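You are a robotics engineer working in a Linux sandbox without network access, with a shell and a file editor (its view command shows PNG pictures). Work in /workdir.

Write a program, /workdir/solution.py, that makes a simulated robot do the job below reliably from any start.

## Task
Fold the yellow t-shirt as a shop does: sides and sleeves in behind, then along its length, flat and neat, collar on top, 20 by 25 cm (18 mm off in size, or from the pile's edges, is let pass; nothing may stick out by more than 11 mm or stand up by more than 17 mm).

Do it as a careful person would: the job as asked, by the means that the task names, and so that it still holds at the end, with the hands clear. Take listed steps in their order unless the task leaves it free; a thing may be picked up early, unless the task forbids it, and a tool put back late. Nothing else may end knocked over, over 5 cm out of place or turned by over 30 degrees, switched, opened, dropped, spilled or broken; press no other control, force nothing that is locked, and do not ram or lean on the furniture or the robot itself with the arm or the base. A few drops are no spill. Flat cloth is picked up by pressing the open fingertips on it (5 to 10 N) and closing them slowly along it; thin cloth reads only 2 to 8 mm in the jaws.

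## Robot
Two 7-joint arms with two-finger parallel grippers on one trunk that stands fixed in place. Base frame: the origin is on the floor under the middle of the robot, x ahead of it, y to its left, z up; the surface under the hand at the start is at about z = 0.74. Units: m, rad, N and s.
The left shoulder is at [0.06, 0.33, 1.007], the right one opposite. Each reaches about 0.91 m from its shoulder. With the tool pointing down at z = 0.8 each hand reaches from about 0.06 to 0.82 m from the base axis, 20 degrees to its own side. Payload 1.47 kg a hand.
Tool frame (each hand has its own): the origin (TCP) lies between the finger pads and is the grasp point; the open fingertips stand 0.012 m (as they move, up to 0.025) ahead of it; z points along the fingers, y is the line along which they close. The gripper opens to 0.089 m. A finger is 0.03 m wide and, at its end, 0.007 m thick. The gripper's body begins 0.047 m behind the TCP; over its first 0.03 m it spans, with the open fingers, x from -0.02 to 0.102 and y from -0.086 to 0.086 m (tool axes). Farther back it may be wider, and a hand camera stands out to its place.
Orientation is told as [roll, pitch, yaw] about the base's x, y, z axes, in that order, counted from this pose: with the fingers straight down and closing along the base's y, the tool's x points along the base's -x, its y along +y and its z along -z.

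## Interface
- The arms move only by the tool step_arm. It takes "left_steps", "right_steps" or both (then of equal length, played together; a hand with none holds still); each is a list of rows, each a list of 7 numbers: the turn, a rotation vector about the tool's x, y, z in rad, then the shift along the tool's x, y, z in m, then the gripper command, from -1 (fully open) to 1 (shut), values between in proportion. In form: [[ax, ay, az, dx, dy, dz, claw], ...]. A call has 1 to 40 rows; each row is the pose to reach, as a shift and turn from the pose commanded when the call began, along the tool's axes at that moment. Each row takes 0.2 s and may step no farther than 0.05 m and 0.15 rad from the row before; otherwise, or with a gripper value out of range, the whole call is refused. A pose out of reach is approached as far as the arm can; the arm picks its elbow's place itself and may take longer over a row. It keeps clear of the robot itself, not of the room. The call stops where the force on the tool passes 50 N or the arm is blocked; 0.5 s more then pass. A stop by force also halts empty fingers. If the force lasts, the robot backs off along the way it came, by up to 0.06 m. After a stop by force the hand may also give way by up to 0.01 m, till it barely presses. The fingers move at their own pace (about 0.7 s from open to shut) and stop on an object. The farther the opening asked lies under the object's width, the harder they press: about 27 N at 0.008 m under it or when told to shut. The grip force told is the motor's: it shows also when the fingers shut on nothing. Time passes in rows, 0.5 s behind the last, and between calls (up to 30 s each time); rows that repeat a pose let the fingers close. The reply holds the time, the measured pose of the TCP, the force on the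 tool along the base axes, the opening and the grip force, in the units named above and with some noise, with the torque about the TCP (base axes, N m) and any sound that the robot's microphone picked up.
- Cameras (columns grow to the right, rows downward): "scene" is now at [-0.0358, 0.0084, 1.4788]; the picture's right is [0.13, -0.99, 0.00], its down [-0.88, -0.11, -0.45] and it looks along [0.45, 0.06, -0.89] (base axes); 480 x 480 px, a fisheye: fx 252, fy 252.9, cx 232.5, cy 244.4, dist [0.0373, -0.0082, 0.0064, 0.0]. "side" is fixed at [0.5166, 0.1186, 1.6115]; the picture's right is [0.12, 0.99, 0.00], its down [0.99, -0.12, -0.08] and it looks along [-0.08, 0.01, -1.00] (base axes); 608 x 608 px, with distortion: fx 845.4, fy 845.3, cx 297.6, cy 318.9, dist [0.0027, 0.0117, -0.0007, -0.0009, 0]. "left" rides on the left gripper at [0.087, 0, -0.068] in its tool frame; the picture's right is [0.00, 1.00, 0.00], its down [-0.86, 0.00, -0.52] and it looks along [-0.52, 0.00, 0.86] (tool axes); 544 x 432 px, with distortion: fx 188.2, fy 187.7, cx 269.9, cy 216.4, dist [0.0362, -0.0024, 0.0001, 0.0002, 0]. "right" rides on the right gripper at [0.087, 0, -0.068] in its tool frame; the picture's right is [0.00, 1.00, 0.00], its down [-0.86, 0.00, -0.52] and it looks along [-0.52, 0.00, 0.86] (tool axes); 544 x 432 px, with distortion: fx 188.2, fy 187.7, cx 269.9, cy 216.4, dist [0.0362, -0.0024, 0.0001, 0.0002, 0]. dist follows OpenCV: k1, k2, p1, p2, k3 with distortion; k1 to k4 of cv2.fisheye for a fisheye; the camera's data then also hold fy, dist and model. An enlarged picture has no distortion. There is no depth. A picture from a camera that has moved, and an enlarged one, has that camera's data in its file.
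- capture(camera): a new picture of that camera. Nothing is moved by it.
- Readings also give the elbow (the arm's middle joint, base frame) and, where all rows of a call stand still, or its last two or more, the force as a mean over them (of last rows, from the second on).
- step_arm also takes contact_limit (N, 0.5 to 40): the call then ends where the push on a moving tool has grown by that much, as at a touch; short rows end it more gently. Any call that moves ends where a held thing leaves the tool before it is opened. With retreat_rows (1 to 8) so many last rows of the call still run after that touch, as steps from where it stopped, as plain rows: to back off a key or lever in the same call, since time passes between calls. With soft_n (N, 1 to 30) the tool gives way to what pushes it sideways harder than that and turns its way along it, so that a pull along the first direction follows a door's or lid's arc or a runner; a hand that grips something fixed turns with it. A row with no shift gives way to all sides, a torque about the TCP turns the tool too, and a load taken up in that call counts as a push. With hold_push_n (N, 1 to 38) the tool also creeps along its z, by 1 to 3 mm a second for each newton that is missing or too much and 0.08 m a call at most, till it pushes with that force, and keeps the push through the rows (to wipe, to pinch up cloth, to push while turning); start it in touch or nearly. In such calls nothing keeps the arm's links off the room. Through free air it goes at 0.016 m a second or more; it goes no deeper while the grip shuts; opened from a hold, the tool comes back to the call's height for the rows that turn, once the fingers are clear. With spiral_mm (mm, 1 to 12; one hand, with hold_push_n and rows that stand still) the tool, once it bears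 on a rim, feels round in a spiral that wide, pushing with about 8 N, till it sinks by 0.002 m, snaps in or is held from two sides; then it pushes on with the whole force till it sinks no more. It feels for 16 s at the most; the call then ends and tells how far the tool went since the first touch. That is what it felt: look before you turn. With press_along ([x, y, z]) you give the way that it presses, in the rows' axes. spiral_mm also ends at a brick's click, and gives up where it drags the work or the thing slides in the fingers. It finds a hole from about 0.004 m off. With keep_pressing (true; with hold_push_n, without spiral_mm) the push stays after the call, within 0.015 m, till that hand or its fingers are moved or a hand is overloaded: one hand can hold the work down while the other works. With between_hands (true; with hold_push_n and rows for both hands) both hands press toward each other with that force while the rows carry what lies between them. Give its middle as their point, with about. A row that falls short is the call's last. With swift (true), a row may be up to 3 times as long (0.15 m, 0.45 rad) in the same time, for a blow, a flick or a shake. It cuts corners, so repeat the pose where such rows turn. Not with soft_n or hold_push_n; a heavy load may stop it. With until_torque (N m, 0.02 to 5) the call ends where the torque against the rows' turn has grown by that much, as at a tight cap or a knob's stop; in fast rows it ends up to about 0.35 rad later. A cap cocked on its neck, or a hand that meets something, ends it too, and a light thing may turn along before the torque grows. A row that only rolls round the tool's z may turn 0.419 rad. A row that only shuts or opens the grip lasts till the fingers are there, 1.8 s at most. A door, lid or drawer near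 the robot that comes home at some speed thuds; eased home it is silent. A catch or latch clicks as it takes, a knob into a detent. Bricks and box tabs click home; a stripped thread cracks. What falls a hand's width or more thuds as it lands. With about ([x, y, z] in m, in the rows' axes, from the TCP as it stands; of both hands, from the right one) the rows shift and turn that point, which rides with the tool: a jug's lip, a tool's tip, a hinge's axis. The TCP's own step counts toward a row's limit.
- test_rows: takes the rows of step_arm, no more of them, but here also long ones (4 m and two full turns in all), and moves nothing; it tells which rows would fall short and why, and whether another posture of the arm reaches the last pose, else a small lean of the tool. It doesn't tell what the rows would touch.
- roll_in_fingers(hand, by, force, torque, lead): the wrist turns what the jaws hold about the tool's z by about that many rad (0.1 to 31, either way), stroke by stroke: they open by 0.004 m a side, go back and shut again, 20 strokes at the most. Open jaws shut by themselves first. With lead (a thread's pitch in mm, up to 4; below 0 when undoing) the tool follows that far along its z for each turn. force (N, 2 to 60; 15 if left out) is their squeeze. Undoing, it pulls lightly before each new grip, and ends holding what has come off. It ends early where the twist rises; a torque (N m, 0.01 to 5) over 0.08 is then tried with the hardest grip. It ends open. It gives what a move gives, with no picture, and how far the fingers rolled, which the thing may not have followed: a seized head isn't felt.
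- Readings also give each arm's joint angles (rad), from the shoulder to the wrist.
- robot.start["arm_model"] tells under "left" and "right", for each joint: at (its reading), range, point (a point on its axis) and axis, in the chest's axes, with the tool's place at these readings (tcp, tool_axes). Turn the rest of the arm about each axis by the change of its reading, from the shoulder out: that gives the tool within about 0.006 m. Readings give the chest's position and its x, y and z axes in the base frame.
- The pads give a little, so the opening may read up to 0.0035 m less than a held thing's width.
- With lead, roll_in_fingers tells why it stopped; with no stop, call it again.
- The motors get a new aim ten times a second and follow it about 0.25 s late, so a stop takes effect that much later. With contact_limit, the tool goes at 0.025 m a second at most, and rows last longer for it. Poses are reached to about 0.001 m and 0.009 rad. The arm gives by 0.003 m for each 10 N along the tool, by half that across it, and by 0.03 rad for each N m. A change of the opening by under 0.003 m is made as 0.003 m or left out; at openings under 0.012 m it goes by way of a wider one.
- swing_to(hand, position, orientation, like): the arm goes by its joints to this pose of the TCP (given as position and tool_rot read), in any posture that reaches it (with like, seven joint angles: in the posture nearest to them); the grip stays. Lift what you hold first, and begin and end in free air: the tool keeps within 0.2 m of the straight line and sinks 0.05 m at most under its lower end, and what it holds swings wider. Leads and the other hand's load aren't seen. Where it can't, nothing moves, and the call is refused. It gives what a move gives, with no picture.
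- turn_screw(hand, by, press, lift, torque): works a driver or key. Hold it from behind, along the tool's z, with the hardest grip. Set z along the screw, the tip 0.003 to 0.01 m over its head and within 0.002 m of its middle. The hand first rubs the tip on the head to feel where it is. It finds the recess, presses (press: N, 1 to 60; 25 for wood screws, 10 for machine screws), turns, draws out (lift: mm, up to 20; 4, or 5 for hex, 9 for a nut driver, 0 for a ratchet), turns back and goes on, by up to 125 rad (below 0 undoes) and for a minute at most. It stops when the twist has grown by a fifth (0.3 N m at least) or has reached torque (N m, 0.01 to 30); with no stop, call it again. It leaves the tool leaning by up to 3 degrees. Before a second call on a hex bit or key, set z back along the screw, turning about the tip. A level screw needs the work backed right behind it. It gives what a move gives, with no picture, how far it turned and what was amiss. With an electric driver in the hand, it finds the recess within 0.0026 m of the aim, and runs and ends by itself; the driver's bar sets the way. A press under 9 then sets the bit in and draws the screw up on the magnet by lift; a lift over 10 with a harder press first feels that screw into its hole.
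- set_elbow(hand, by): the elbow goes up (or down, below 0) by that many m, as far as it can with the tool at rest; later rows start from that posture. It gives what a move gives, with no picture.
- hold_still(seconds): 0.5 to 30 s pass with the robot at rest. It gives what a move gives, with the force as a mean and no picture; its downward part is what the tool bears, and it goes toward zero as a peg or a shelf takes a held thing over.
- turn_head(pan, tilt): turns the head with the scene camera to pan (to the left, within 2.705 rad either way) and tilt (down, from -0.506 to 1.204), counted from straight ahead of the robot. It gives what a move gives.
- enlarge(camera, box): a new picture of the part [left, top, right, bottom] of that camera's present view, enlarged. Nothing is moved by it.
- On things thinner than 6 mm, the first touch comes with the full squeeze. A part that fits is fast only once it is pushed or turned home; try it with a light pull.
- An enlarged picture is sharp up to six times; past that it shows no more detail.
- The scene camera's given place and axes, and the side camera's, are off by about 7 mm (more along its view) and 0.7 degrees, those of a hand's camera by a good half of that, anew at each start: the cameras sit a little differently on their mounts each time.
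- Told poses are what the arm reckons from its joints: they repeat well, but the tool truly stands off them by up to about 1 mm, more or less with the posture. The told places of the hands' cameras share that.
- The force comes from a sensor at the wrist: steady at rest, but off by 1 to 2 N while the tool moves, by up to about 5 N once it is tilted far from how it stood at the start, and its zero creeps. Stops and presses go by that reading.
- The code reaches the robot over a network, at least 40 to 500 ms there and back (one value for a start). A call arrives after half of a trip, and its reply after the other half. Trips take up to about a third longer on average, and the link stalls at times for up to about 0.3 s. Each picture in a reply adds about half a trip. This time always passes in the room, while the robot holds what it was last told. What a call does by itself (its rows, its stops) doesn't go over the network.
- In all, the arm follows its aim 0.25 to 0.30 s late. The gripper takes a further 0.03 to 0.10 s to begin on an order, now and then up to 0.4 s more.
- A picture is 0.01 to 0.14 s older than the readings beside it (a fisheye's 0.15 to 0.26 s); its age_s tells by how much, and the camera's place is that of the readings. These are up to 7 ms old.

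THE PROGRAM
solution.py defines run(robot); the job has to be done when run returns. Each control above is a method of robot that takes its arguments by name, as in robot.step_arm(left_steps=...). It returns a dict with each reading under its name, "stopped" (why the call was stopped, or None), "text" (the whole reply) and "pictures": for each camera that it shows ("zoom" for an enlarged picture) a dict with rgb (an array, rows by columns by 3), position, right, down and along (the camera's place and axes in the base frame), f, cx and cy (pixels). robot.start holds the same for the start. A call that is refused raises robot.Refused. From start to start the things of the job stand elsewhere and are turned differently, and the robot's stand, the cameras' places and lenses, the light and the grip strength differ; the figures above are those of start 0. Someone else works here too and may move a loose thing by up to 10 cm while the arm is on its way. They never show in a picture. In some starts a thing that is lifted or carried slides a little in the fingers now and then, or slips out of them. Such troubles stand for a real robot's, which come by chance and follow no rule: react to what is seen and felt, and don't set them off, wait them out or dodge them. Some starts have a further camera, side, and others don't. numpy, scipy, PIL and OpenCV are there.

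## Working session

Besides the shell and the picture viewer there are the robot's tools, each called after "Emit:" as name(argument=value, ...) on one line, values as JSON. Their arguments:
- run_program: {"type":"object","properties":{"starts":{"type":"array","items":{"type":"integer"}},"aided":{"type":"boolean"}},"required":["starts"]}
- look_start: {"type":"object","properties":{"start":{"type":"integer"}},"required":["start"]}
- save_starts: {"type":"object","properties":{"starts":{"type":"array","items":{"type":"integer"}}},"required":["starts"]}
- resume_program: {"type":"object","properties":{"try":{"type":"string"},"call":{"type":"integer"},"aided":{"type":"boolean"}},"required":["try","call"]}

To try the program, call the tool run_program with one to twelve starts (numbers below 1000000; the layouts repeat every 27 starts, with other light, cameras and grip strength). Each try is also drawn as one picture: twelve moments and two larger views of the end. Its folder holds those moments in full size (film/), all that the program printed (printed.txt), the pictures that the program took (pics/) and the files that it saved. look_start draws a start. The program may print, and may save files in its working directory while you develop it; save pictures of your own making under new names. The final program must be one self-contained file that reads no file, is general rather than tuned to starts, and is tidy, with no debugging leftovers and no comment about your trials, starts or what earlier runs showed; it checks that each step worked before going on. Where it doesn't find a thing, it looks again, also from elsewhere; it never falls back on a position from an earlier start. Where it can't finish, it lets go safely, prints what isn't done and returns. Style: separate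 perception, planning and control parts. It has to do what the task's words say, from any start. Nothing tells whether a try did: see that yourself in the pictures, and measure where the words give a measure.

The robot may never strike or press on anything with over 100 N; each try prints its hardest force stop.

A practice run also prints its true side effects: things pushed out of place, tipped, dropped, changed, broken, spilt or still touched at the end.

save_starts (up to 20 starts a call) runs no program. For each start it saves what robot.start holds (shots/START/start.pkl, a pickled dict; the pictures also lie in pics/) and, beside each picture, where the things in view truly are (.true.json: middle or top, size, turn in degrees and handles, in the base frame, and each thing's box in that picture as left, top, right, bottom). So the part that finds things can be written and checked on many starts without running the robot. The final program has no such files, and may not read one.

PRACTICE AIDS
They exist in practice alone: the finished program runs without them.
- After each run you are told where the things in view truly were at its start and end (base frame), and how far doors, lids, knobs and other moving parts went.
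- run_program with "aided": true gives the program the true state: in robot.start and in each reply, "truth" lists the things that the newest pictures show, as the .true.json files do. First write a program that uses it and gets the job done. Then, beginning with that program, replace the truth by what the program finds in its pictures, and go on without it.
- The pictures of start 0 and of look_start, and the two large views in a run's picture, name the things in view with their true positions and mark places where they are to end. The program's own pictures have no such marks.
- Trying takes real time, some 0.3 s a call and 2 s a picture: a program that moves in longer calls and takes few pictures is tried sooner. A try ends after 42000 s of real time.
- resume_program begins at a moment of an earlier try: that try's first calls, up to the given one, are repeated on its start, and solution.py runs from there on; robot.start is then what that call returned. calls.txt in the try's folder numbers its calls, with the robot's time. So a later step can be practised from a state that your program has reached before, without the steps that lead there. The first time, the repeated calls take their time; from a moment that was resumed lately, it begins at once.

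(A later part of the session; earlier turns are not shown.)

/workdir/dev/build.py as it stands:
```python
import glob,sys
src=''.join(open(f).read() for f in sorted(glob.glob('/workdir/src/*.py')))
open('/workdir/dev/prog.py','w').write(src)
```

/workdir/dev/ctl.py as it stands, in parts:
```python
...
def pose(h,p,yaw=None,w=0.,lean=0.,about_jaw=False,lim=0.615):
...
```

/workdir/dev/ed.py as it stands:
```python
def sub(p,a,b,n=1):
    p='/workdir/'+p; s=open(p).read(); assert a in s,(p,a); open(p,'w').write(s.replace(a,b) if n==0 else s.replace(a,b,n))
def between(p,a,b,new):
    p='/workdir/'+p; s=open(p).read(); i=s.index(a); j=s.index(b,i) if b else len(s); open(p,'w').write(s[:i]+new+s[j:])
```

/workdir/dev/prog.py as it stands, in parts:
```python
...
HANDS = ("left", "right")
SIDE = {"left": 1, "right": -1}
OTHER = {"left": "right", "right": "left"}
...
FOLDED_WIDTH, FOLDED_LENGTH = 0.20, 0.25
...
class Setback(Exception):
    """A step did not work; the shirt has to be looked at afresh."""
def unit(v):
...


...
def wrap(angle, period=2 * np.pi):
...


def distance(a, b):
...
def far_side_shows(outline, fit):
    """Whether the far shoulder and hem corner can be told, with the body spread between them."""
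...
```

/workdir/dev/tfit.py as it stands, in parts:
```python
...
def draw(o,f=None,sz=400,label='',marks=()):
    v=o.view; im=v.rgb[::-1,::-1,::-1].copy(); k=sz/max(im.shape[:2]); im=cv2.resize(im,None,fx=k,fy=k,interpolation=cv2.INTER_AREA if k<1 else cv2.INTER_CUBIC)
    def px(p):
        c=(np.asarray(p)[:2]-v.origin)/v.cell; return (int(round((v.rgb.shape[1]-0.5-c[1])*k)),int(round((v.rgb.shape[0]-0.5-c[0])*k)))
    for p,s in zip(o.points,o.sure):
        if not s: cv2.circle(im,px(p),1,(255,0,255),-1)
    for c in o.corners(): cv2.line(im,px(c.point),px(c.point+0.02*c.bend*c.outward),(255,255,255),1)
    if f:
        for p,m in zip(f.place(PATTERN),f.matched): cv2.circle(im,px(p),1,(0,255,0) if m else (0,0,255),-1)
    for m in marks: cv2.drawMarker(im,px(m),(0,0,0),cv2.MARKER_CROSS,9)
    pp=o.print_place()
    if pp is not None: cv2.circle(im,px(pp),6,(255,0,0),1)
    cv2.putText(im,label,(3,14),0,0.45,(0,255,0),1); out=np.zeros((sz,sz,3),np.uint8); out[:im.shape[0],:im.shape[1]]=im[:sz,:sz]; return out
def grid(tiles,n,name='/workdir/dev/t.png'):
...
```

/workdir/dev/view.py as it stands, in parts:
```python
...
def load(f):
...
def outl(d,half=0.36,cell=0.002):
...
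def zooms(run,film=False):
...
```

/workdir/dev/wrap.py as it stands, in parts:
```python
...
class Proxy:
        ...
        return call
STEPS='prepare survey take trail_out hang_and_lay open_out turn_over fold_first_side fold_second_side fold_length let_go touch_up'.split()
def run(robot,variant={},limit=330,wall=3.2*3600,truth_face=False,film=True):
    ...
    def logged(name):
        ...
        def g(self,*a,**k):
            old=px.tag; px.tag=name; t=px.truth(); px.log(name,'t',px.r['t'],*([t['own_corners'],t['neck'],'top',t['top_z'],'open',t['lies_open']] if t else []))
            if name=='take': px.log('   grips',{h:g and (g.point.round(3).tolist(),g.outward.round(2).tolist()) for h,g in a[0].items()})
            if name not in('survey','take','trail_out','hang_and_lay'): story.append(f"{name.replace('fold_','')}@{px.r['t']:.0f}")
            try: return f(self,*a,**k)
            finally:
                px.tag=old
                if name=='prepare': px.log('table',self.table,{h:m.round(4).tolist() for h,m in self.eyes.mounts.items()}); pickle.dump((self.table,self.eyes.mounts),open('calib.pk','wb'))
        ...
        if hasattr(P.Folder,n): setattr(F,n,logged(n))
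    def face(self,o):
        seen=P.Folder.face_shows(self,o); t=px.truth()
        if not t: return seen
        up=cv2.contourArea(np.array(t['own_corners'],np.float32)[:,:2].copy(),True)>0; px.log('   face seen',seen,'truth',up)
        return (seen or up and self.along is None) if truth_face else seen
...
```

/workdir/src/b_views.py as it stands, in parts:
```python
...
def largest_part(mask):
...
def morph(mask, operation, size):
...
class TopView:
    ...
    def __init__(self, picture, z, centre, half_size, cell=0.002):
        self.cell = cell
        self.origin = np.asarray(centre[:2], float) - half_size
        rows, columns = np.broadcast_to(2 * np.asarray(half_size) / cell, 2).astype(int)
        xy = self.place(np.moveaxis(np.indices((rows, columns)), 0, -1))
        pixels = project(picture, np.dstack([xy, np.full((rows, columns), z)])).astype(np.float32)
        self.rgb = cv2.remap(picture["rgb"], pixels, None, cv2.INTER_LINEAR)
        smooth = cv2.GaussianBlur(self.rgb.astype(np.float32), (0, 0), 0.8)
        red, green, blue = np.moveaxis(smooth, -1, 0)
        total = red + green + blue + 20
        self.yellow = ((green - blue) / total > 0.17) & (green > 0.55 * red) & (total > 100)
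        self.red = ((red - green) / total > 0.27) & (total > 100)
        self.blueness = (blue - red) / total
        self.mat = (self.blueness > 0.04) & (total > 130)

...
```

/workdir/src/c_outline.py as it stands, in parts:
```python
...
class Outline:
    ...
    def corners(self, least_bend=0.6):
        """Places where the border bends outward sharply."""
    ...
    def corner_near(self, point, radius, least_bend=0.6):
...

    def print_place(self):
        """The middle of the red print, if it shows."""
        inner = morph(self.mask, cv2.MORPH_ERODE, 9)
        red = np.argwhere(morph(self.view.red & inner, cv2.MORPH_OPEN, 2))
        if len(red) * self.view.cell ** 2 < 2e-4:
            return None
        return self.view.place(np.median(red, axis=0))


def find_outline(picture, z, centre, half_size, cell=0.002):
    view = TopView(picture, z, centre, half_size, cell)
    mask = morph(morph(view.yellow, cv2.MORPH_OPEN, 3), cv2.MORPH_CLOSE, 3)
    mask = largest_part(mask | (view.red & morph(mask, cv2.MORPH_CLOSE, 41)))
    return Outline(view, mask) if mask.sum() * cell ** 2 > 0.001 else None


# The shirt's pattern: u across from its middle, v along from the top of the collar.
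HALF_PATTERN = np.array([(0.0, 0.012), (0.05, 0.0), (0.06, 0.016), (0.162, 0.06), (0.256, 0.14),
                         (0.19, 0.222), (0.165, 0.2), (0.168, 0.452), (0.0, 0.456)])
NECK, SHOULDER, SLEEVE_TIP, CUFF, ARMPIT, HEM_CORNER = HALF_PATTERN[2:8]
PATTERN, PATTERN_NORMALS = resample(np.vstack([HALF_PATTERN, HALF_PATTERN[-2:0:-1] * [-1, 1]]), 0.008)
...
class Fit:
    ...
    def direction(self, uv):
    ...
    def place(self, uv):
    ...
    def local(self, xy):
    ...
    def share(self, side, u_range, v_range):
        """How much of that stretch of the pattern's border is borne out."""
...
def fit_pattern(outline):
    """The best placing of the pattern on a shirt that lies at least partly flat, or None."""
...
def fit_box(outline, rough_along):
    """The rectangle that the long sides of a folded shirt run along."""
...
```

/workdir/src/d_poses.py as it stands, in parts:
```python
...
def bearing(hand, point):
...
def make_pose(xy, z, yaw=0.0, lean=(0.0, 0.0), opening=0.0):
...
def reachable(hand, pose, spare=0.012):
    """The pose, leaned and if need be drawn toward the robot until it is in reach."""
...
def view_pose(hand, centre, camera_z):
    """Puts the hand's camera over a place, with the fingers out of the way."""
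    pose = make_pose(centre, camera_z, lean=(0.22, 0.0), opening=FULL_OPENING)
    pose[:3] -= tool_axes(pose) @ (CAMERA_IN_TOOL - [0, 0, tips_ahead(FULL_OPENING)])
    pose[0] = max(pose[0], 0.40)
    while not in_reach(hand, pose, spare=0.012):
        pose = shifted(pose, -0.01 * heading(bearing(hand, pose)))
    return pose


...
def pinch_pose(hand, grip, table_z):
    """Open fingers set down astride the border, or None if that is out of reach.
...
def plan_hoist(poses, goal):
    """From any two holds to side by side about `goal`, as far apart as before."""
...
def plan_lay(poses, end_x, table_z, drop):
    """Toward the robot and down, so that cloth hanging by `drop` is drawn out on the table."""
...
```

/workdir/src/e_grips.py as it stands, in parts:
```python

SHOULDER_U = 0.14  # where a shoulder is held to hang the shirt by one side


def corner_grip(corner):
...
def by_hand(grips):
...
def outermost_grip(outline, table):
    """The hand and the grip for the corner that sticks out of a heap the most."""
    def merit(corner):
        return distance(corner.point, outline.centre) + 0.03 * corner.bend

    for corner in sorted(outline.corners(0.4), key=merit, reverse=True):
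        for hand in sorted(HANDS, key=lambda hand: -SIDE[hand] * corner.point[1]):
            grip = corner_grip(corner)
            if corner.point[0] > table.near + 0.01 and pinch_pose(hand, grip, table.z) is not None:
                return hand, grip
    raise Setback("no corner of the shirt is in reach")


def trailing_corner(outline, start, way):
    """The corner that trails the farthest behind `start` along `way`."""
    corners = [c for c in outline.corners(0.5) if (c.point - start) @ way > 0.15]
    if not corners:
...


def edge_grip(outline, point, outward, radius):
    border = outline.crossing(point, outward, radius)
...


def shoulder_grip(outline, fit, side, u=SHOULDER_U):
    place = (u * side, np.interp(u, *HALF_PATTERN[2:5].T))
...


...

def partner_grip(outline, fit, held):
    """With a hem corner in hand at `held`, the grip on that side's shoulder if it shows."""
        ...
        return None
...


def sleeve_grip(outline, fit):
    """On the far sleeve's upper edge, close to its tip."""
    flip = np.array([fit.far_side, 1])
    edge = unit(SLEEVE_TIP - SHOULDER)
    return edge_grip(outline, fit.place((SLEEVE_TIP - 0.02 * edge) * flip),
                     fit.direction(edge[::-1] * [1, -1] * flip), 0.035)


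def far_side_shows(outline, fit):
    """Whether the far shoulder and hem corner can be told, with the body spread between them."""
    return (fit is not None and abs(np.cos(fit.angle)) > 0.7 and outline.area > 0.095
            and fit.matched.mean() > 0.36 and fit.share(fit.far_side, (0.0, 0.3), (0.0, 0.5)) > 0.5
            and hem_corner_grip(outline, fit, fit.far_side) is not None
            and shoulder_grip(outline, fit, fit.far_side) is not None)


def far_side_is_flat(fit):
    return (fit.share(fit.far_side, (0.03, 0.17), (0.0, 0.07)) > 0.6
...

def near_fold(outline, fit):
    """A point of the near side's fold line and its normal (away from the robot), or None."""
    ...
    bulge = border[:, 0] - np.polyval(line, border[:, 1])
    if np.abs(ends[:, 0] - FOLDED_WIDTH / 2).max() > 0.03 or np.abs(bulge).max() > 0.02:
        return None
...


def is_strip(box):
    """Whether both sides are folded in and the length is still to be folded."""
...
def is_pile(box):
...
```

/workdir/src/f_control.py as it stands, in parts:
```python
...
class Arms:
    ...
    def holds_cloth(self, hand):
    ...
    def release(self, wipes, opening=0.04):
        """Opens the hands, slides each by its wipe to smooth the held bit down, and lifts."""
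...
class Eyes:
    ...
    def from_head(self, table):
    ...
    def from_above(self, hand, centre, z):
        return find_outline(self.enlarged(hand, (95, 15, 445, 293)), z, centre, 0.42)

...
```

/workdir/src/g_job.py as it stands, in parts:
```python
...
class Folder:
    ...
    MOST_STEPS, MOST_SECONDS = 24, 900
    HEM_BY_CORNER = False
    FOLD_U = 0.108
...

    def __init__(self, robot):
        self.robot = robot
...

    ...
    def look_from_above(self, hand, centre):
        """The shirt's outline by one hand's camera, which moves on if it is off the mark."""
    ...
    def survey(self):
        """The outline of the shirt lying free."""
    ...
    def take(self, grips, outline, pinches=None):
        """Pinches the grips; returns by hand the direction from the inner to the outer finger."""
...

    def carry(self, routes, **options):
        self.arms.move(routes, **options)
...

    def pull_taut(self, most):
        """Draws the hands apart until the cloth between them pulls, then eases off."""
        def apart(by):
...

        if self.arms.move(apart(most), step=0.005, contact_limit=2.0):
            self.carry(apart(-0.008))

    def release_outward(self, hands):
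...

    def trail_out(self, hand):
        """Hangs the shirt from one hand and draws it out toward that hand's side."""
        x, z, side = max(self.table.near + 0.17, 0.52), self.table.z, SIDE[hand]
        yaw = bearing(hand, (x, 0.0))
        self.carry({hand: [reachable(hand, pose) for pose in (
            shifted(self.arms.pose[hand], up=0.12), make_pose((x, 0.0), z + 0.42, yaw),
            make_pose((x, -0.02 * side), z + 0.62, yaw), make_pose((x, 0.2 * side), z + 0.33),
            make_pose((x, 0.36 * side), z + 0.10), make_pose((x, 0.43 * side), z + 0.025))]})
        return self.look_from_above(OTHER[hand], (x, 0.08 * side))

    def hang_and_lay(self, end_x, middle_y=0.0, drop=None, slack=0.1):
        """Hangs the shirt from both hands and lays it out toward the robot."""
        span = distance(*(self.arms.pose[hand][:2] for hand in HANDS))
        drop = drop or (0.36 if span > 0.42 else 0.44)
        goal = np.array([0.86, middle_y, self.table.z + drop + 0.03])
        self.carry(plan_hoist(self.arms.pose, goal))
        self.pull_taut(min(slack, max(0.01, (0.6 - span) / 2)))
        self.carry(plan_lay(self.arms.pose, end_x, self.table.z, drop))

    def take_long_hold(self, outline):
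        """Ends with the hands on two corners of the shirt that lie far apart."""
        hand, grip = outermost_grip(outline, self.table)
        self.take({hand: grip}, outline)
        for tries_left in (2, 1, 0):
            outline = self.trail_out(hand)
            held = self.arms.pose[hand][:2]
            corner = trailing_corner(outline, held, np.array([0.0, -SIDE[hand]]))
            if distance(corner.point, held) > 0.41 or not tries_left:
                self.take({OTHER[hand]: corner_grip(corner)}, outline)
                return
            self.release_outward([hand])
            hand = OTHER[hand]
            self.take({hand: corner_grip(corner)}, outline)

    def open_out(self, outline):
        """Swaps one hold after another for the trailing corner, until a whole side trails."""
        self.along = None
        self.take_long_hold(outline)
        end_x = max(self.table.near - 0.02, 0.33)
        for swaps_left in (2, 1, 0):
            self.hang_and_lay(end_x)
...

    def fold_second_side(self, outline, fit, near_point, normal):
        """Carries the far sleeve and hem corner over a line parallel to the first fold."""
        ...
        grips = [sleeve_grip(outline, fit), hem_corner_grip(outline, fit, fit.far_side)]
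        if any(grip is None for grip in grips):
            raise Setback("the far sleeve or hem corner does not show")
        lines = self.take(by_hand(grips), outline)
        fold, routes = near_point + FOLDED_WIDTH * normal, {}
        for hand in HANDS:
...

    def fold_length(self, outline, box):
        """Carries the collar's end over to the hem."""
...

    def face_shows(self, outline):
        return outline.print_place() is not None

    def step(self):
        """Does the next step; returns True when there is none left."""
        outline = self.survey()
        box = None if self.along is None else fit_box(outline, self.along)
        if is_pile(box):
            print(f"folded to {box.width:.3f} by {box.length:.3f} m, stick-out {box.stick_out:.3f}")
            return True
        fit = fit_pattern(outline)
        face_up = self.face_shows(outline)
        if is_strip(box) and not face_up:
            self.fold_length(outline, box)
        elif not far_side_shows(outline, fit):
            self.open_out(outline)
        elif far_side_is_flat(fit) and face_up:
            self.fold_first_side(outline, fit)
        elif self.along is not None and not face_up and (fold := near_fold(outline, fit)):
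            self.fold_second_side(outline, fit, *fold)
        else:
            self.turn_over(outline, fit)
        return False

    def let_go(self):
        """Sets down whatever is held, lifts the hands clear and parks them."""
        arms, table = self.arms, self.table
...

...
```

View /workdir/dev/t.png

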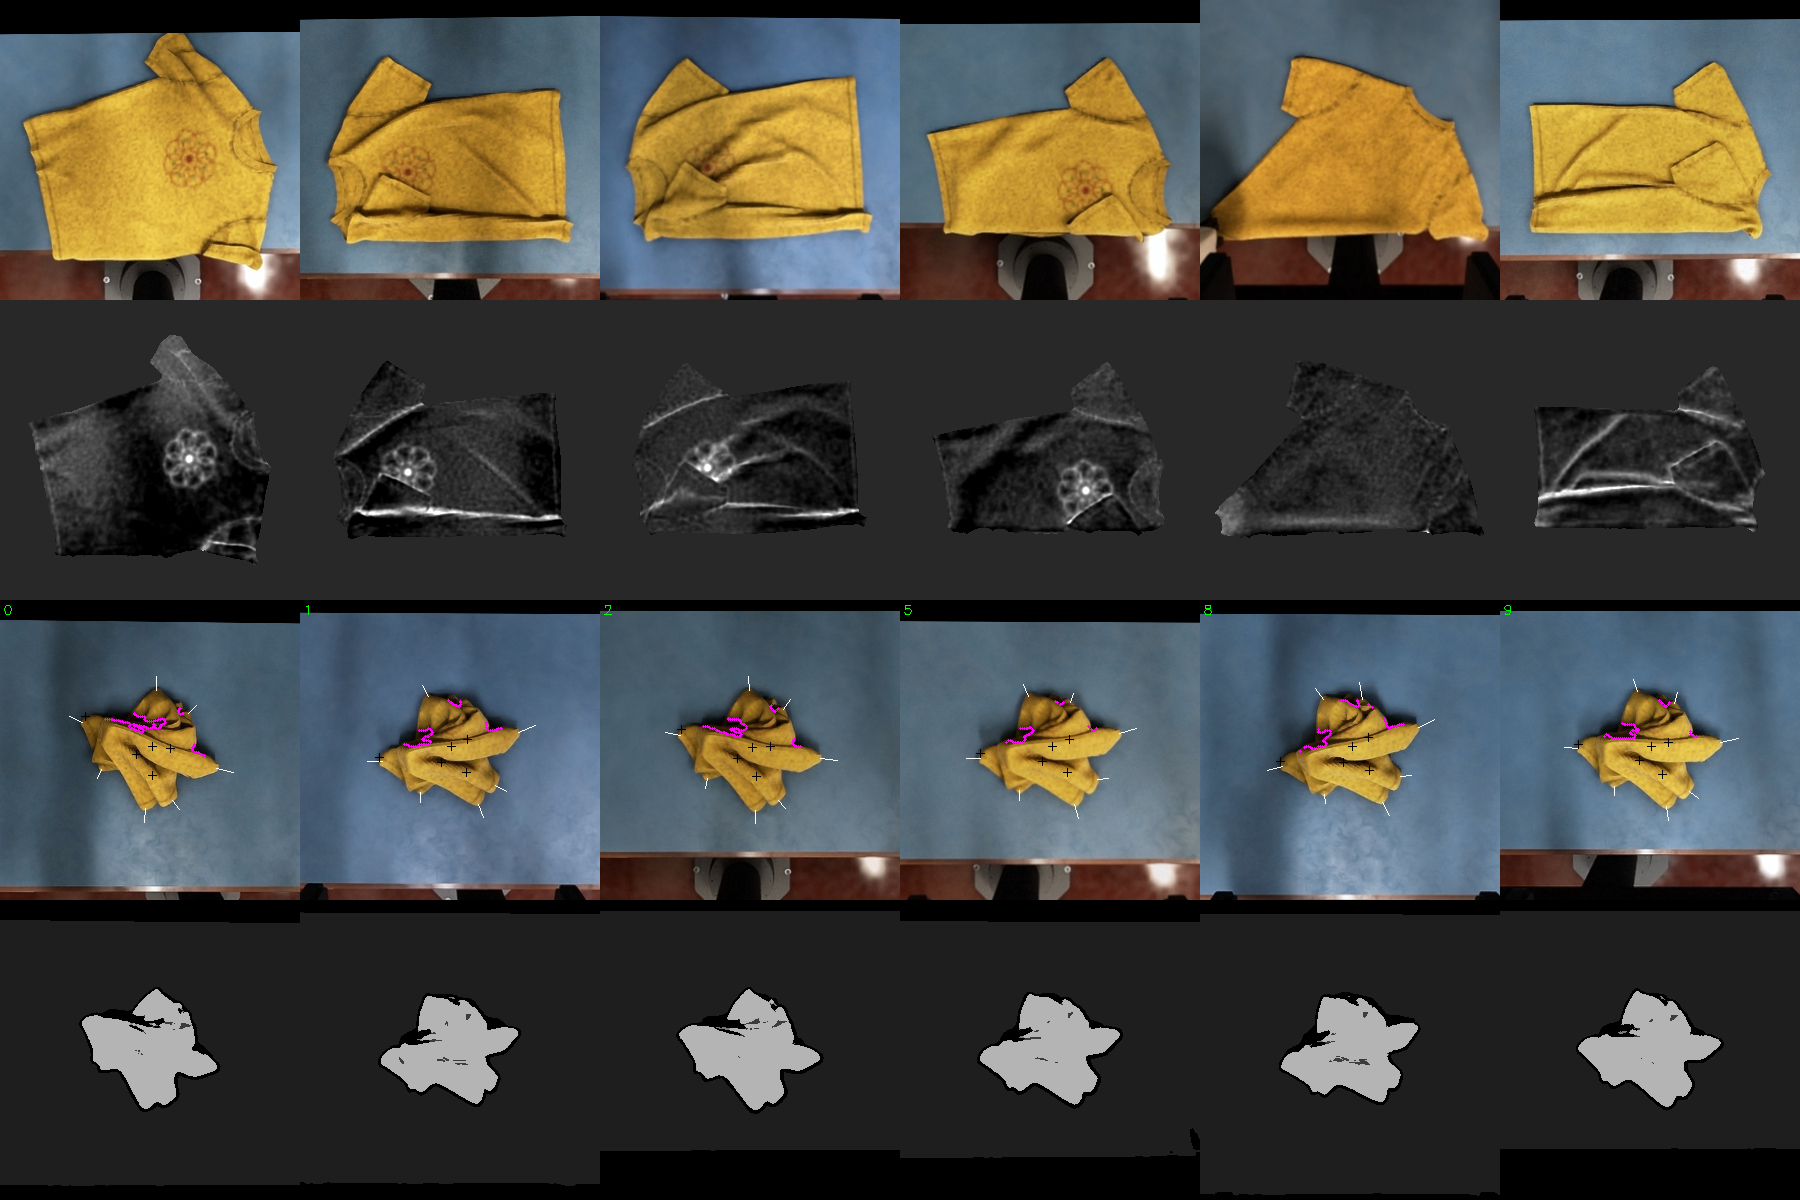

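```bash
cd /workdir/dev; cat > e1.py <<'EOF'
from ed import *
sub('src/b_views.py','''        self.red = ((red - green) / total > 0.27) & (total > 100)
''','''        # Shade turns the cloth redder as well as darker; the second term takes that out.
        self.redness = (red - green) / (red + green + 10) + 0.13 * np.log(red + 10)
''')
between('src/c_outline.py','    def print_place(self):','def find_outline','''    def red_area(self, place, radius):
        """How much of the cloth round a place is printed red."""
        inner = morph(self.mask, cv2.MORPH_ERODE, 9)
        cells = np.argwhere(inner)
        redness = self.view.redness[inner][distance(self.view.place(cells), place) < radius]
        if not len(redness):
            return 0.0
        return np.sum(redness > np.median(redness) + 0.03) * self.view.cell ** 2


''')
sub('src/c_outline.py','''    mask = morph(morph(view.yellow, cv2.MORPH_OPEN, 3), cv2.MORPH_CLOSE, 3)
    mask = largest_part(mask | (view.red & morph(mask, cv2.MORPH_CLOSE, 41)))
''','''    mask = largest_part(morph(morph(view.yellow, cv2.MORPH_OPEN, 3), cv2.MORPH_CLOSE, 3))
''')
between('src/c_outline.py','HALF_PATTERN = ','NECK, SHOULDER','''HALF_PATTERN = np.array([(0.0, 0.017), (0.053, 0.0), (0.063, 0.012), (0.165, 0.057), (0.26, 0.126),
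                         (0.207, 0.205), (0.17, 0.195), (0.168, 0.464), (0.0, 0.464)])
PRINT_MIDDLE = (0.0, 0.16)
''')
sub('dev/tfit.py','''    pp=o.print_place()
    if pp is not None: cv2.circle(im,px(pp),6,(255,0,0),1)
''','')
EOF
python e1.py; python build.py; cat > red2.py <<'EOF'
from view import *
rows=[]
for k in range(12):
    zs=zooms(f'/workdir/runs/005_start{k}')
    d=load(zs[0]); o=outl(d,0.3); s3=np.array(d['truth']['own_corners'][3][:2])
    print(k,[(('S3' if distance(c.point,s3)<0.03 else ''),round(float(distance(c.point,o.centre)),3),round(float(c.bend),2)) for c in sorted(o.corners(0.4),key=lambda c:-distance(c.point,o.centre))[:3]])
    for f in zs[1:]:
        d=load(f); o=outl(d)
        if o is None or o.area<0.085: continue
        ft=fit_pattern(o)
        if not far_side_shows(o,ft): continue
        t=d['truth']; up=cv2.contourArea(np.array(t['own_corners'],np.float32)[:,:2].copy(),True)>0
        rows.append((up,round(o.red_area(ft.place(PRINT_MIDDLE),0.075)*1e4,1),f.split('start')[-1][:-9]))
for r in sorted(rows): print(int(r[0]),r[1],r[2],end=' | ')
EOF
python red2.py
```

```text
0 [('S3', 0.144, 1.46), ('', 0.14, 1.71), ('', 0.12, 1.31)]
1 [('S3', 0.14, 1.46), ('', 0.138, 1.82), ('', 0.118, 1.48)]
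2 [('S3', 0.145, 1.46), ('', 0.14, 1.73), ('', 0.122, 1.4)]
3 [('S3', 0.145, 1.47), ('', 0.14, 1.74), ('', 0.122, 1.34)]
4 [('S3', 0.145, 1.48), ('', 0.141, 1.85), ('', 0.121, 1.37)]
5 [('S3', 0.142, 1.46), ('', 0.14, 1.79), ('', 0.119, 1.44)]
6 [('S3', 0.143, 1.46), ('', 0.138, 1.77), ('', 0.119, 1.41)]
7 [('S3', 0.146, 1.44), ('', 0.143, 1.76), ('', 0.122, 1.43)]
8 [('S3', 0.144, 1.46), ('', 0.14, 1.81), ('', 0.119, 1.45)]
9 [('S3', 0.144, 1.5), ('', 0.14, 1.81), ('', 0.12, 1.32)]
10 [('S3', 0.144, 1.47), ('', 0.14, 1.86), ('', 0.12, 1.46)]
11 [('S3', 0.144, 1.4), ('', 0.14, 1.73), ('', 0.12, 1.35)]
0 0.0 0/161_survey | 0 0.0 1/134_open_out | 0 0.0 1/139_survey | 0 0.0 10/080_open_out | 0 0.0 10/085_survey | 0 0.0 10/117_survey | 0 0.0 10/148_survey | 0 0.0 11/089_open_out | 0 0.0 11/094_survey | 0 0.0 11/126_survey | 0 0.0 11/161_survey | 0 0.0 3/116_survey | 0 0.0 3/148_survey | 0 0.0 4/080_open_out | 0 0.0 4/085_survey | 0 0.0 4/117_survey | 0 0.0 4/149_survey | 0 0.0 6/085_survey | 0 0.0 6/117_survey | 0 0.0 6/124_survey | 0 0.0 6/131_survey | 0 0.1 6/080_open_out | 0 0.3 7/113_survey | 0 0.4 8/115_survey | 0 0.5 7/145_survey | 1 0.0 8/066_open_out | 1 0.0 8/096_survey | 1 0.3 10/133_survey | 1 8.9 4/101_survey | 1 9.1 10/101_survey | 1 10.4 0/145_survey | 1 11.5 3/164_survey | 1 12.6 11/110_survey | 1 12.9 3/095_open_out | 1 13.5 11/142_survey | 1 14.6 6/101_survey | 1 15.5 1/155_survey | 1 15.6 3/132_survey | 1 19.2 4/133_survey | 1 20.2 0/140_open_out | 1 21.4 7/093_open_out | 1 23.3 3/100_survey | 1 23.7 7/098_survey | 1 27.0 7/129_survey | 1 29.5 7/161_survey | 
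```

```bash
cd /workdir/dev; cat > e2.py <<'EOF'
from ed import *
sub('src/c_outline.py','''    def red_area(self, place, radius):
        """How much of the cloth round a place is printed red."""
''','''    def shows_print(self, place):
        """Whether the cloth round a place bears the red print of the shirt's front."""
''')
sub('src/c_outline.py','''place) < radius]
        if not len(redness):
            return 0.0
        return np.sum(redness > np.median(redness) + 0.03) * self.view.cell ** 2
''','''place) < 0.075]
        return len(redness) > 0 and np.sum(redness > np.median(redness) + 0.03) * self.view.cell ** 2 > 3e-4
''')
sub('src/d_poses.py','lean=(0.22, 0.0), opening=FULL','lean=(0.33, 0.0), opening=FULL')
sub('src/f_control.py','(95, 15, 445, 293)','(95, 10, 445, 288)')
sub('src/e_grips.py','''SHOULDER_U = 0.14  # where a shoulder is held to hang the shirt by one side
''','''# Where shoulder and hem are held to lay the shirt by one side. The fold comes to lie
# farther in, most of all where the sleeve's weight draws the cloth over.
SHOULDER_U, HEM_U = 0.143, 0.116
''')
sub('src/e_grips.py','''    """The hand and the grip for the corner that sticks out of a heap the most."""
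    def merit(corner):
        return distance(corner.point, outline.centre) + 0.03 * corner.bend
''','''    """The hand and the grip for a corner that sticks far out of a heap and is about square."""
    def merit(corner):
        return distance(corner.point, outline.centre) - 0.03 * abs(corner.bend - np.pi / 2)
''')
between('src/e_grips.py','def shoulder_grip','def partner_grip','''def shoulder_grip(outline, fit, side):
    place = (SHOULDER_U * side, np.interp(SHOULDER_U, *HALF_PATTERN[2:5].T))
    return edge_grip(outline, fit.place(place), fit.direction((0, -1)), 0.045)


def hem_corner_grip(outline, fit, side):
    corner = outline.corner_near(fit.place(HEM_CORNER * [side, 1]), 0.075)
    return corner and corner_grip(corner)


def hem_grip(outline, fit, side):
    """On the hem, measured in from its corner."""
    corner = hem_corner_grip(outline, fit, side)
    inward = fit.direction((side * (HEM_U - HEM_CORNER[0]), 0.0))
    return corner and edge_grip(outline, corner.point + inward, fit.direction((0, 1)), 0.04)


''')
between('src/e_grips.py','def sleeve_grip','def far_side_shows','''def sleeve_grip(outline, fit):
    """On the far sleeve's upper edge, close to its tip; None unless the sleeve lies out."""
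    flip = np.array([fit.far_side, 1])
    tip = outline.points[np.argmax(fit.local(outline.points) @ (unit([1.0, -0.2]) * flip))]
    if distance(fit.local(tip), SLEEVE_TIP * flip) > 0.05 or abs(fit.local(tip)[0]) < 0.225:
        return None
    edge = unit(tip - fit.place(SHOULDER * flip))
    return edge_grip(outline, tip - 0.025 * edge, edge[::-1] * [1, -1] * fit.far_side, 0.03)


''')
between('src/e_grips.py','def far_side_shows','def near_fold','''def far_side_shows(outline, fit):
    """Whether the far shoulder and hem can be told, with the body spread between them."""
    return (fit is not None and abs(np.cos(fit.angle)) > 0.7 and outline.area > 0.095
            and fit.matched.mean() > 0.36 and fit.share(fit.far_side, (0.0, 0.3), (0.0, 0.5)) > 0.5
            and hem_grip(outline, fit, fit.far_side) is not None
            and shoulder_grip(outline, fit, fit.far_side) is not None)


''')
sub('src/e_grips.py','''FOLDED_WIDTH / 2).max() > 0.03 or''','''FOLDED_WIDTH / 2).max() > 0.035 or''')
between('src/g_job.py','    HEM_BY_CORNER = False','    def __init__','''    STRIP_WIDTH = 0.194
    SIDE_ARC = 0.65
    SIDE_ALLOWANCE = 0.018
    LENGTH_ARC = 0.13
    ONE_HAND = False
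    OVERHANG = 0.025
    TAUT_EASE = 0.008

''')
sub('src/g_job.py','self.carry(apart(-0.008))','self.carry(apart(-self.TAUT_EASE))')
between('src/g_job.py','    def trail_out','    def fold_second_side','''    def trail_out(self, hand):
        """Hangs the shirt from one hand and draws it out toward the other hand's side."""
        x, z, side = max(self.table.near + 0.14, 0.50), self.table.z, SIDE[hand]
        self.carry({hand: [reachable(hand, make_pose((x, y * side), z + height, bearing(hand, (x, y * side))))
                           for y, height in ((self.arms.pose[hand][1] * side, 0.22), (0.34, 0.50), (0.34, 0.63),
                                             (0.12, 0.36), (-0.12, 0.10), (-0.21, 0.02))]})
        self.arms.release({hand: np.array([0.0, -0.03 * side])})
        return self.look_from_above(hand, (x, 0.05 * side))

    def hang_and_lay(self, end_x, drop, middle_y=0.0, slack=0.1):
        """Hangs the shirt from both hands and lays it out toward the robot."""
        span = distance(*(self.arms.pose[hand][:2] for hand in HANDS))
        goal = np.array([0.88, middle_y, self.table.z + drop + 0.03])
        self.carry(plan_hoist(self.arms.pose, goal))
        self.pull_taut(min(slack, max(0.01, (0.6 - span) / 2)))
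        self.carry(plan_lay(self.arms.pose, end_x, self.table.z, drop))

    def take_long_hold(self, outline):
        """Ends with the hands on two corners of the shirt that lie far apart."""
        hand, grip = outermost_grip(outline, self.table)
        for tries_left in (2, 1, 0):
            self.take({hand: grip}, outline)
            outline = self.trail_out(hand)
            way = np.array([0.0, SIDE[hand]])
            grip, leading = (corner_grip(farthest_corner(outline, sign * way)) for sign in (1, -1))
            if distance(grip.point, leading.point) > 0.44 or not tries_left:
                self.take(by_hand([grip, leading]), outline)
                return

    def open_out(self, outline):
        """Swaps one hold after another for the trailing corner, until a whole side trails."""
        self.along = None
        self.take_long_hold(outline)
        end_x, drop = max(self.table.near + 0.025, 0.34), 0.38
        for swaps_left in (2, 1, 0):
            self.hang_and_lay(end_x, drop)
            rough = self.eyes.from_head(self.table)
            if rough is None or not swaps_left or drop > 0.4:
                break
            tip = rough.points[np.argmax(rough.points[:, 0])]
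            kept = "left" if tip[1] > 0 else "right"
            free = OTHER[kept]
            self.release_outward([free])
            outline = self.look_from_above(free, (end_x + 0.2, 0.0))
            fit = fit_pattern(outline)
            if far_side_shows(outline, fit):
                break
            grip = partner_grip(outline, fit, self.arms.pose[kept][:2])
            if grip is not None and pinch_pose(free, grip, self.table.z) is not None:
                drop = 0.45
            else:
                grip = corner_grip(farthest_corner(outline, unit([1.0, 0.25 * SIDE[kept]])))
            self.take({free: grip}, outline)
        self.release_outward([hand for hand in HANDS if self.arms.holds_cloth(hand)])

    # ---- folding

    def lay_by_far_side(self, outline, fit, face_up):
        """Turns the shirt over. The held side falls on top: from face up, on the back."""
        shoulder, hem = (grip(outline, fit, fit.far_side) for grip in (shoulder_grip, hem_grip))
        collar_side = np.sign(shoulder.point[1] - hem.point[1])
        self.along = None
        self.take(by_hand([shoulder, hem]), outline)
        self.hang_and_lay(max(self.table.near + 0.04, 0.44 if face_up else 0.38), 0.44,
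                          0.1 * collar_side * face_up, slack=0.03)
        self.release_outward(HANDS)
        if face_up:
            self.along = np.array([0.0, -collar_side])

''')
between('src/e_grips.py','def trailing_corner','def edge_grip','''def farthest_corner(outline, way):
    corners = [c for c in outline.corners(0.5) if (c.point - outline.centre) @ way > 0.08]
    if not corners:
        raise Setback("no corner shows at the shirt's end")
    return max(corners, key=lambda c: c.point @ way + 0.02 * c.bend)


''')
sub('src/g_job.py','''        if any(grip is None for grip in grips):
            raise Setback("the far sleeve or hem corner does not show")
        lines =''','''        lines =''')
sub('src/g_job.py','near_point + FOLDED_WIDTH * normal','near_point + self.STRIP_WIDTH * normal')
between('src/g_job.py','    def face_shows','    def let_go','''    def step(self):
        """Does the next step; returns True when there is none left."""
        outline = self.survey()
        box = None if self.along is None else fit_box(outline, self.along)
        if is_pile(box):
            print(f"folded to {box.width:.3f} by {box.length:.3f} m, stick-out {box.stick_out:.3f}")
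            return True
        if is_strip(box):
            self.fold_length(outline, box)
            return False
        fit = fit_pattern(outline)
        if not far_side_shows(outline, fit):
            self.open_out(outline)
            return False
        face_up = outline.shows_print(fit.place(PRINT_MIDDLE))
        fold = None if face_up or self.along is None else near_fold(outline, fit)
        if fold is not None and sleeve_grip(outline, fit) is not None:
            self.fold_second_side(outline, fit, *fold)
        else:
            self.lay_by_far_side(outline, fit, face_up)
        return False

''')
sub('dev/wrap.py','turn_over fold_first_side','lay_by_far_side')
between('dev/wrap.py','    def face(self,o)','    def carry','')
sub('dev/wrap.py','''story.append(f"{name.replace('fold_','')}@''','''story.append(f"{name.replace('fold_','').replace('lay_by_far_side','first' if a and a[-1] is not None and a[-1] is not False and name[0]=='l' and name[1]=='a' and bool(a[-1]) else 'flip')}@''')
EOF
python e2.py; python build.py; cat mock.py tmock.py mm.sh
```

```text
"""crude local stand-in for the robot: real kinematics, toy cloth. For catching crashes, joint limits and arm clashes."""
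import sys,pickle,json,numpy as np,cv2
from scipy.spatial.transform import Rotation as Rot
from scipy.spatial import Delaunay
import scipy.sparse as sp
sys.path.insert(0,'/workdir/dev')
import prog as P
R0=np.diag([-1.,1.,-1.]); ZT=0.74; CH=np.array([0,0,1.007])
def rv(a,t):
    K=np.array([[0,-a[2],a[1]],[a[2],0,-a[0]],[-a[1],a[0],0]]); return np.eye(3)+np.sin(t)*K+(1-np.cos(t))*K@K
class Arm:
    def __init__(s,m):
        s.m={k:np.array(v,float) for k,v in m.items()}; s.q=s.m['at'].copy(); s.m['axis']=P.unit(s.m['axis']); s.p,s.R=s.fk(s.q)[:2]; s.w=0.089
    def fk(s,q):
        R=np.eye(3); t=np.zeros(3); pts=[]; ax=[]
        for a,p,d in zip(s.m['axis'],s.m['point'],q-s.m['at']):
            pts.append(R@p+t+CH); ax.append(R@a); Q=rv(a,d); t=t+R@(p-Q@p); R=R@Q
        return R@s.m['tcp']+t+CH,R@s.m['tool_axes'].T,np.array(pts),np.array(ax)
    def ik(s,p,R,q=None,n=12):
        q=(s.q if q is None else q).copy()
        for _ in range(n):
            a,Q,pts,ax=s.fk(q); e=np.r_[p-a,0.3*Rot.from_matrix(R@Q.T).as_rotvec()]
            if np.linalg.norm(e)<2e-4: break
            J=np.vstack([np.cross(ax,a-pts).T,0.3*ax.T]); d=J.T@np.linalg.solve(J@J.T+1e-4*np.eye(6),e); q=np.clip(q+d*min(1,0.25/np.abs(d).max()),*s.m['range'].T)
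        return q,np.linalg.norm(e)
    def balls(s):
        p,R,pts,_=s.fk(s.q); out=[]
        for a,b,r in ((pts[3],pts[4],0.05),(pts[4],pts[6],0.05),(pts[6],p-R[:,2]*0.09,0.048)): out+=[[*(a+(b-a)*f),r] for f in np.linspace(0,1,6)]
        out+=[[*(p+R@v),r] for v,r in (((0,0.05,-0.06),0.025),((0,-0.05,-0.06),0.025),((0.085,0,-0.075),0.025),((0,0,0),0.018))]
        return np.array(out)
class Cloth:
    def __init__(s,xy,ang,face,crumple,rng):
        poly=np.vstack([P.HALF_PATTERN,P.HALF_PATTERN[-2:0:-1]*[-1,1]]).astype(np.float32)
        b=np.vstack([np.linspace(a,c,max(1,round(float(np.linalg.norm(a-c))/0.022)),endpoint=False) for a,c in zip(poly,np.roll(poly,-1,0))])
        ins=lambda p:cv2.pointPolygonTest(poly,(float(p[0]),float(p[1])),True)
        g=[(u+0.011*(j%2),v) for j,v in enumerate(np.arange(0.01,0.5,0.02)) for u in np.arange(-0.3,0.3,0.022)]
        s.uv=uv=np.vstack([b,[p for p in g if ins(p)>0.011]]); T=Delaunay(uv).simplices; s.T=T=np.array([t for t in T if ins(uv[t].mean(0))>0.002])
        D=np.linalg.norm(uv[:,None]-uv,axis=2); s.i,s.j=np.nonzero(np.triu((D<0.042)&(D>0))); s.L=D[s.i,s.j]; s.near=s.L<0.03; n=len(uv); m=len(s.L); s.D=D
        s.A=sp.csr_matrix((np.r_[np.ones(m),-np.ones(m)],(np.r_[s.i,s.j],np.r_[np.arange(m),np.arange(m)])),shape=(n,m))
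        s.x=np.c_[((uv-[0,0.23])*[face,1])@P.turn_2d(ang).T+xy,np.full(n,ZT+0.002)]; s.pins={}; s.when=np.zeros(n); s.t=0; s.v=s.x*0
        s.key=[int(np.argmin(P.distance(uv,k))) for k in (P.HEM_CORNER*[-1,1],P.HEM_CORNER,P.SLEEVE_TIP,P.SLEEVE_TIP*[-1,1],(0,0.012))]
        if crumple:
            k=rng.integers(n); a=s.x[k].copy(); top=np.r_[xy,1.2]
            for p in np.r_[np.linspace(a,top,14),np.linspace(top,[xy[0]+0.05,xy[1],0.76],14)]: s.pins={'x':(k,p)}; s.run(8)
            s.pins={}; s.run(20)
    def run(s,n):
        for _ in range(n):
            s.t+=1; x0=s.x; x=x0+0.75*s.v-[0,0,0.0022]
            for it in range(10):
                d=x[s.j]-x[s.i]; l=np.sqrt((d*d).sum(1))+1e-9; k=np.where(s.near|(l>s.L),0.2,0.01); x=x+s.A@(d*(k*(1-s.L/l))[:,None])
                for k,p in s.pins.values():
                    e=x-p; l=np.sqrt((e*e).sum(1))+1e-9; x=p+e*np.minimum(1,1.02*s.D[k]/l)[:,None]
                for k,p in s.pins.values(): x[k]=p
                low=x[:,2]<ZT+0.0021; x[low,2]=ZT+0.002; e=x[low,:2]-x0[low,:2]; l=np.sqrt((e*e).sum(1))[:,None]+1e-9; x[low,:2]-=e*np.minimum(1,0.0002/l)
            s.v=x-x0; s.x=x; s.when[x[:,2]>ZT+0.012]=s.t
class Mock:
    class Refused(Exception): pass
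    def __init__(s,k,flat=None,seed=0):
        s.st=st=pickle.load(open(f'/workdir/shots/{k}/start.pkl','rb')); s.rng=rng=np.random.default_rng(seed+k); s.arms={h:Arm(st['arm_model'][h]) for h in P.HANDS}
        s.near=P.find_table(st['pictures']['scene']).near; c=np.array(json.load(open(f'/workdir/shots/{k}/pics/000_scene.true.json'))['things'][0]['centre'][:2])
        s.cloth=Cloth(c,rng.uniform(0,6.3),1,True,rng) if flat is None else Cloth([max(s.near+0.2,0.52),0],*flat,False,rng)
        s.err={c:np.r_[rng.normal(0,0.005,3),rng.normal(0,0.003,3)] for c in ('left','right','scene')}; s.t=0; s.clear=1; s.warn=[]; s.calls=0; s.start=s.reply()
    def reply(s,stopped=None,**k):
        r=dict(t=round(s.t,1),stopped=stopped,text='',pictures={}); x=s.cloth.x; s.calls+=1
        for h,a in s.arms.items():
            p,R,pts,_=a.fk(a.q); tip=p+R[:,2]*P.tips_ahead(a.w)
            r.update({h+'_position':p,h+'_tool_rot':Rot.from_matrix(R@R0).as_euler('xyz'),h+'_force':[0,0,max(0,ZT+0.003-tip[2])*1500],h+'_grip_width':max(a.w,0.003*(h in s.cloth.pins)),h+'_joint angles':a.q.copy(),h+'_elbow':pts[3]})
        r['truth']=[dict(own_corners=x[s.cloth.key[:4]].round(3).tolist(),neck=x[s.cloth.key[4]].round(3).tolist(),centre=x.mean(0).round(3).tolist(),top_z=x[:,2].max().round(3),lies_open=0)]
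        r.update(k); return r
    def turn_head(s,pan,tilt): s.t+=1; return s.reply()
    def swing_to(s,hand,position,orientation,like):
        a=s.arms[hand]; a.p=np.array(position); a.R=Rot.from_euler('xyz',orientation).as_matrix()@R0; a.q,e=a.ik(a.p,a.R,np.array(like),60); s.t+=3; return s.reply()
    def step_arm(s,contact_limit=None,**k):
        rows={h:np.array(k[h+'_steps']) for h in P.HANDS if h+'_steps' in k}; base={h:(s.arms[h].p,s.arms[h].R) for h in rows}; n=len(next(iter(rows.values()))); assert 1<=n<=40 and all(len(r)==n for r in rows.values()); c=s.cloth; stop=None
        for i in range(n):
            for h,r in rows.items():
                a=s.arms[h]; prev=r[i-1] if i else np.zeros(7); assert np.linalg.norm(r[i,3:6]-prev[3:6])<=0.05 and (Rot.from_rotvec(prev[:3]).inv()*Rot.from_rotvec(r[i,:3])).magnitude()<=0.15,(h,i,r[i],prev)
                a.p=base[h][0]+base[h][1]@r[i,3:6]; a.R=base[h][1]@Rot.from_rotvec(r[i,:3]).as_matrix(); q,e=a.ik(a.p,a.R); jump=np.abs(q-a.q).max(); a.q=q; w=(1-r[i,6])/2*0.089; tip=a.p+a.R[:,2]*P.tips_ahead(w)
                if e>0.003 or jump>0.5 or q[5]<0.15 or np.abs(q[[0,2,4,6]]).max()>2.8: s.warn.append(f'{s.t:.0f} {h} err {e:.3f} jump {jump:.2f} q {q.round(1)} at {tip.round(2)}')
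                if w<0.002<=a.w and tip[2]<ZT+0.015:
                    j=int(np.argmin(P.distance(c.x,tip)))
                    if P.distance(c.x[j],tip)<0.02: c.pins[h]=(j,tip)
                if w>0.01: c.pins.pop(h,None)
                if h in c.pins: c.pins[h]=(c.pins[h][0],tip)
                a.w=w
                if contact_limit and tip[2]<ZT: stop='touch'
            if contact_limit and len(c.pins)==2:
                (i0,p0),(i1,p1)=c.pins.values()
                if P.distance(p0,p1)>1.05*c.D[i0,i1]: stop='touch'
            A,B=(a.balls() for a in s.arms.values()); gap=(P.distance(A[:,None,:3],B[:,:3])-A[:,None,3]-B[:,3]).min(); s.clear=min(s.clear,gap)
            if gap<0.02: s.warn.append(f'{s.t:.0f} arms gap {gap:.3f} {[a.p.round(2) for a in s.arms.values()]}')
            if c.pins or c.x[:,2].max()>ZT+0.004: c.run(6)
            s.t+=0.2
            if stop: break
        s.t+=0.8; return s.reply(stop)
    def camera(s,name):
        c={k:v for k,v in s.st['pictures'][name].items() if k!='rgb'}
        if name!='scene':
            p,R=s.arms[name].fk(s.arms[name].q)[:2]; c.update(position=p+R@[0.087,0,-0.068],right=R[:,1],down=R@P.unit([-0.856,0,-0.517]),along=R@P.unit([-0.517,0,0.856]))
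        else: t=0.9; c.update(position=np.array([-0.03,0,1.48]),right=np.array([0,-1.,0]),down=np.array([-np.sin(t),0,-np.cos(t)]),along=np.array([np.cos(t),0,-np.sin(t)]))
        return c
    def draw(s,name,told):
        c=P.corrected(told,s.err[name]); H,W=s.st['pictures'][name]['rgb'].shape[:2]; im=np.full((H*3,W*3,3),(70,45,35),np.uint8); px=lambda X:np.clip((P.project(c,X)*3+1)*16,-2e5,2e5).astype(np.int32)
        G=np.stack(np.meshgrid(np.linspace(s.near,s.near+0.68,18),np.linspace(-0.6,0.7,34),[ZT],indexing='ij'),-1)[:,:,0]; U=px(G); ok=P.unit(G-c['position'])@c['along']>0.3
        for i in range(17):
            for j in range(33):
                if ok[i:i+2,j:j+2].all(): cv2.fillConvexPoly(im,U[[i,i+1,i+1,i],[j,j,j+1,j+1]],(100,140,180),8,4)
        cl=s.cloth; U=px(cl.x); X=cl.x[cl.T]; up=np.cross(X[:,1]-X[:,0],X[:,2]-X[:,0])[:,2]>0; ok=(P.unit(cl.x-c['position'])@c['along']>0.3)[cl.T].all(1)
        for t in np.argsort(cl.when[cl.T].mean(1),kind='stable'):
            red=up[t] and P.distance(cl.uv[cl.T[t]].mean(0),(0,0.16))<0.035
            if ok[t]: cv2.fillConvexPoly(im,U[cl.T[t]],(200,50,30) if red else (220,170,40) if up[t] else (190,145,30),8,4)
        s.t+=0.4; return dict(told,rgb=cv2.resize(im,(W,H),interpolation=cv2.INTER_AREA))
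    def capture(s,camera): return s.reply(pictures={camera:s.draw(camera,s.camera(camera))})
    def enlarge(s,camera,box):
        c=s.camera(camera); W=s.st['pictures'][camera]['rgb'].shape[1]; k=W/(box[2]-box[0]); c=dict({n:c[n] for n in ('position','right','down','along')},f=c['f']*k,cx=(c['cx']-box[0])*k,cy=(c['cy']-box[1])*k)
        return s.reply(pictures={'zoom':s.draw(camera,c)})
import sys,os,shutil; sys.path.insert(0,'/workdir/dev')
from mock import *
import wrap
k=int(sys.argv[1]); flat=eval(sys.argv[2]); var=eval(sys.argv[3]) if len(sys.argv)>3 else {}
d=f'/tmp/m_start{k}'; shutil.rmtree(d,ignore_errors=True); os.makedirs(d); os.chdir(d); m=Mock(k,flat); wrap.run(m,var,limit=float(os.environ.get('LIM',330)))
T,M=pickle.load(open('calib.pk','rb')); print('near',round(m.near,3),'clear',round(m.clear,3),'calib err',[(M[h]-m.err[h]).round(4).tolist() for h in M],T.z,'calls',m.calls)
print(*m.warn[::max(1,len(m.warn)//8)],sep='\n'); os.system('grep -E "^Setback|Error|line" log.txt | head -12')
#!/bin/bash
# run the mock on the given starts, two at a time
printf '%s\n' "$@" | xargs -P2 -I{} sh -c 'python /workdir/dev/tmock.py {} None "${VAR:-dict()}" | grep -v "^$" | cut -c1-170 | grep -v "^near" | head -${N:-4} | sed "s/^/{}: /"'
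```

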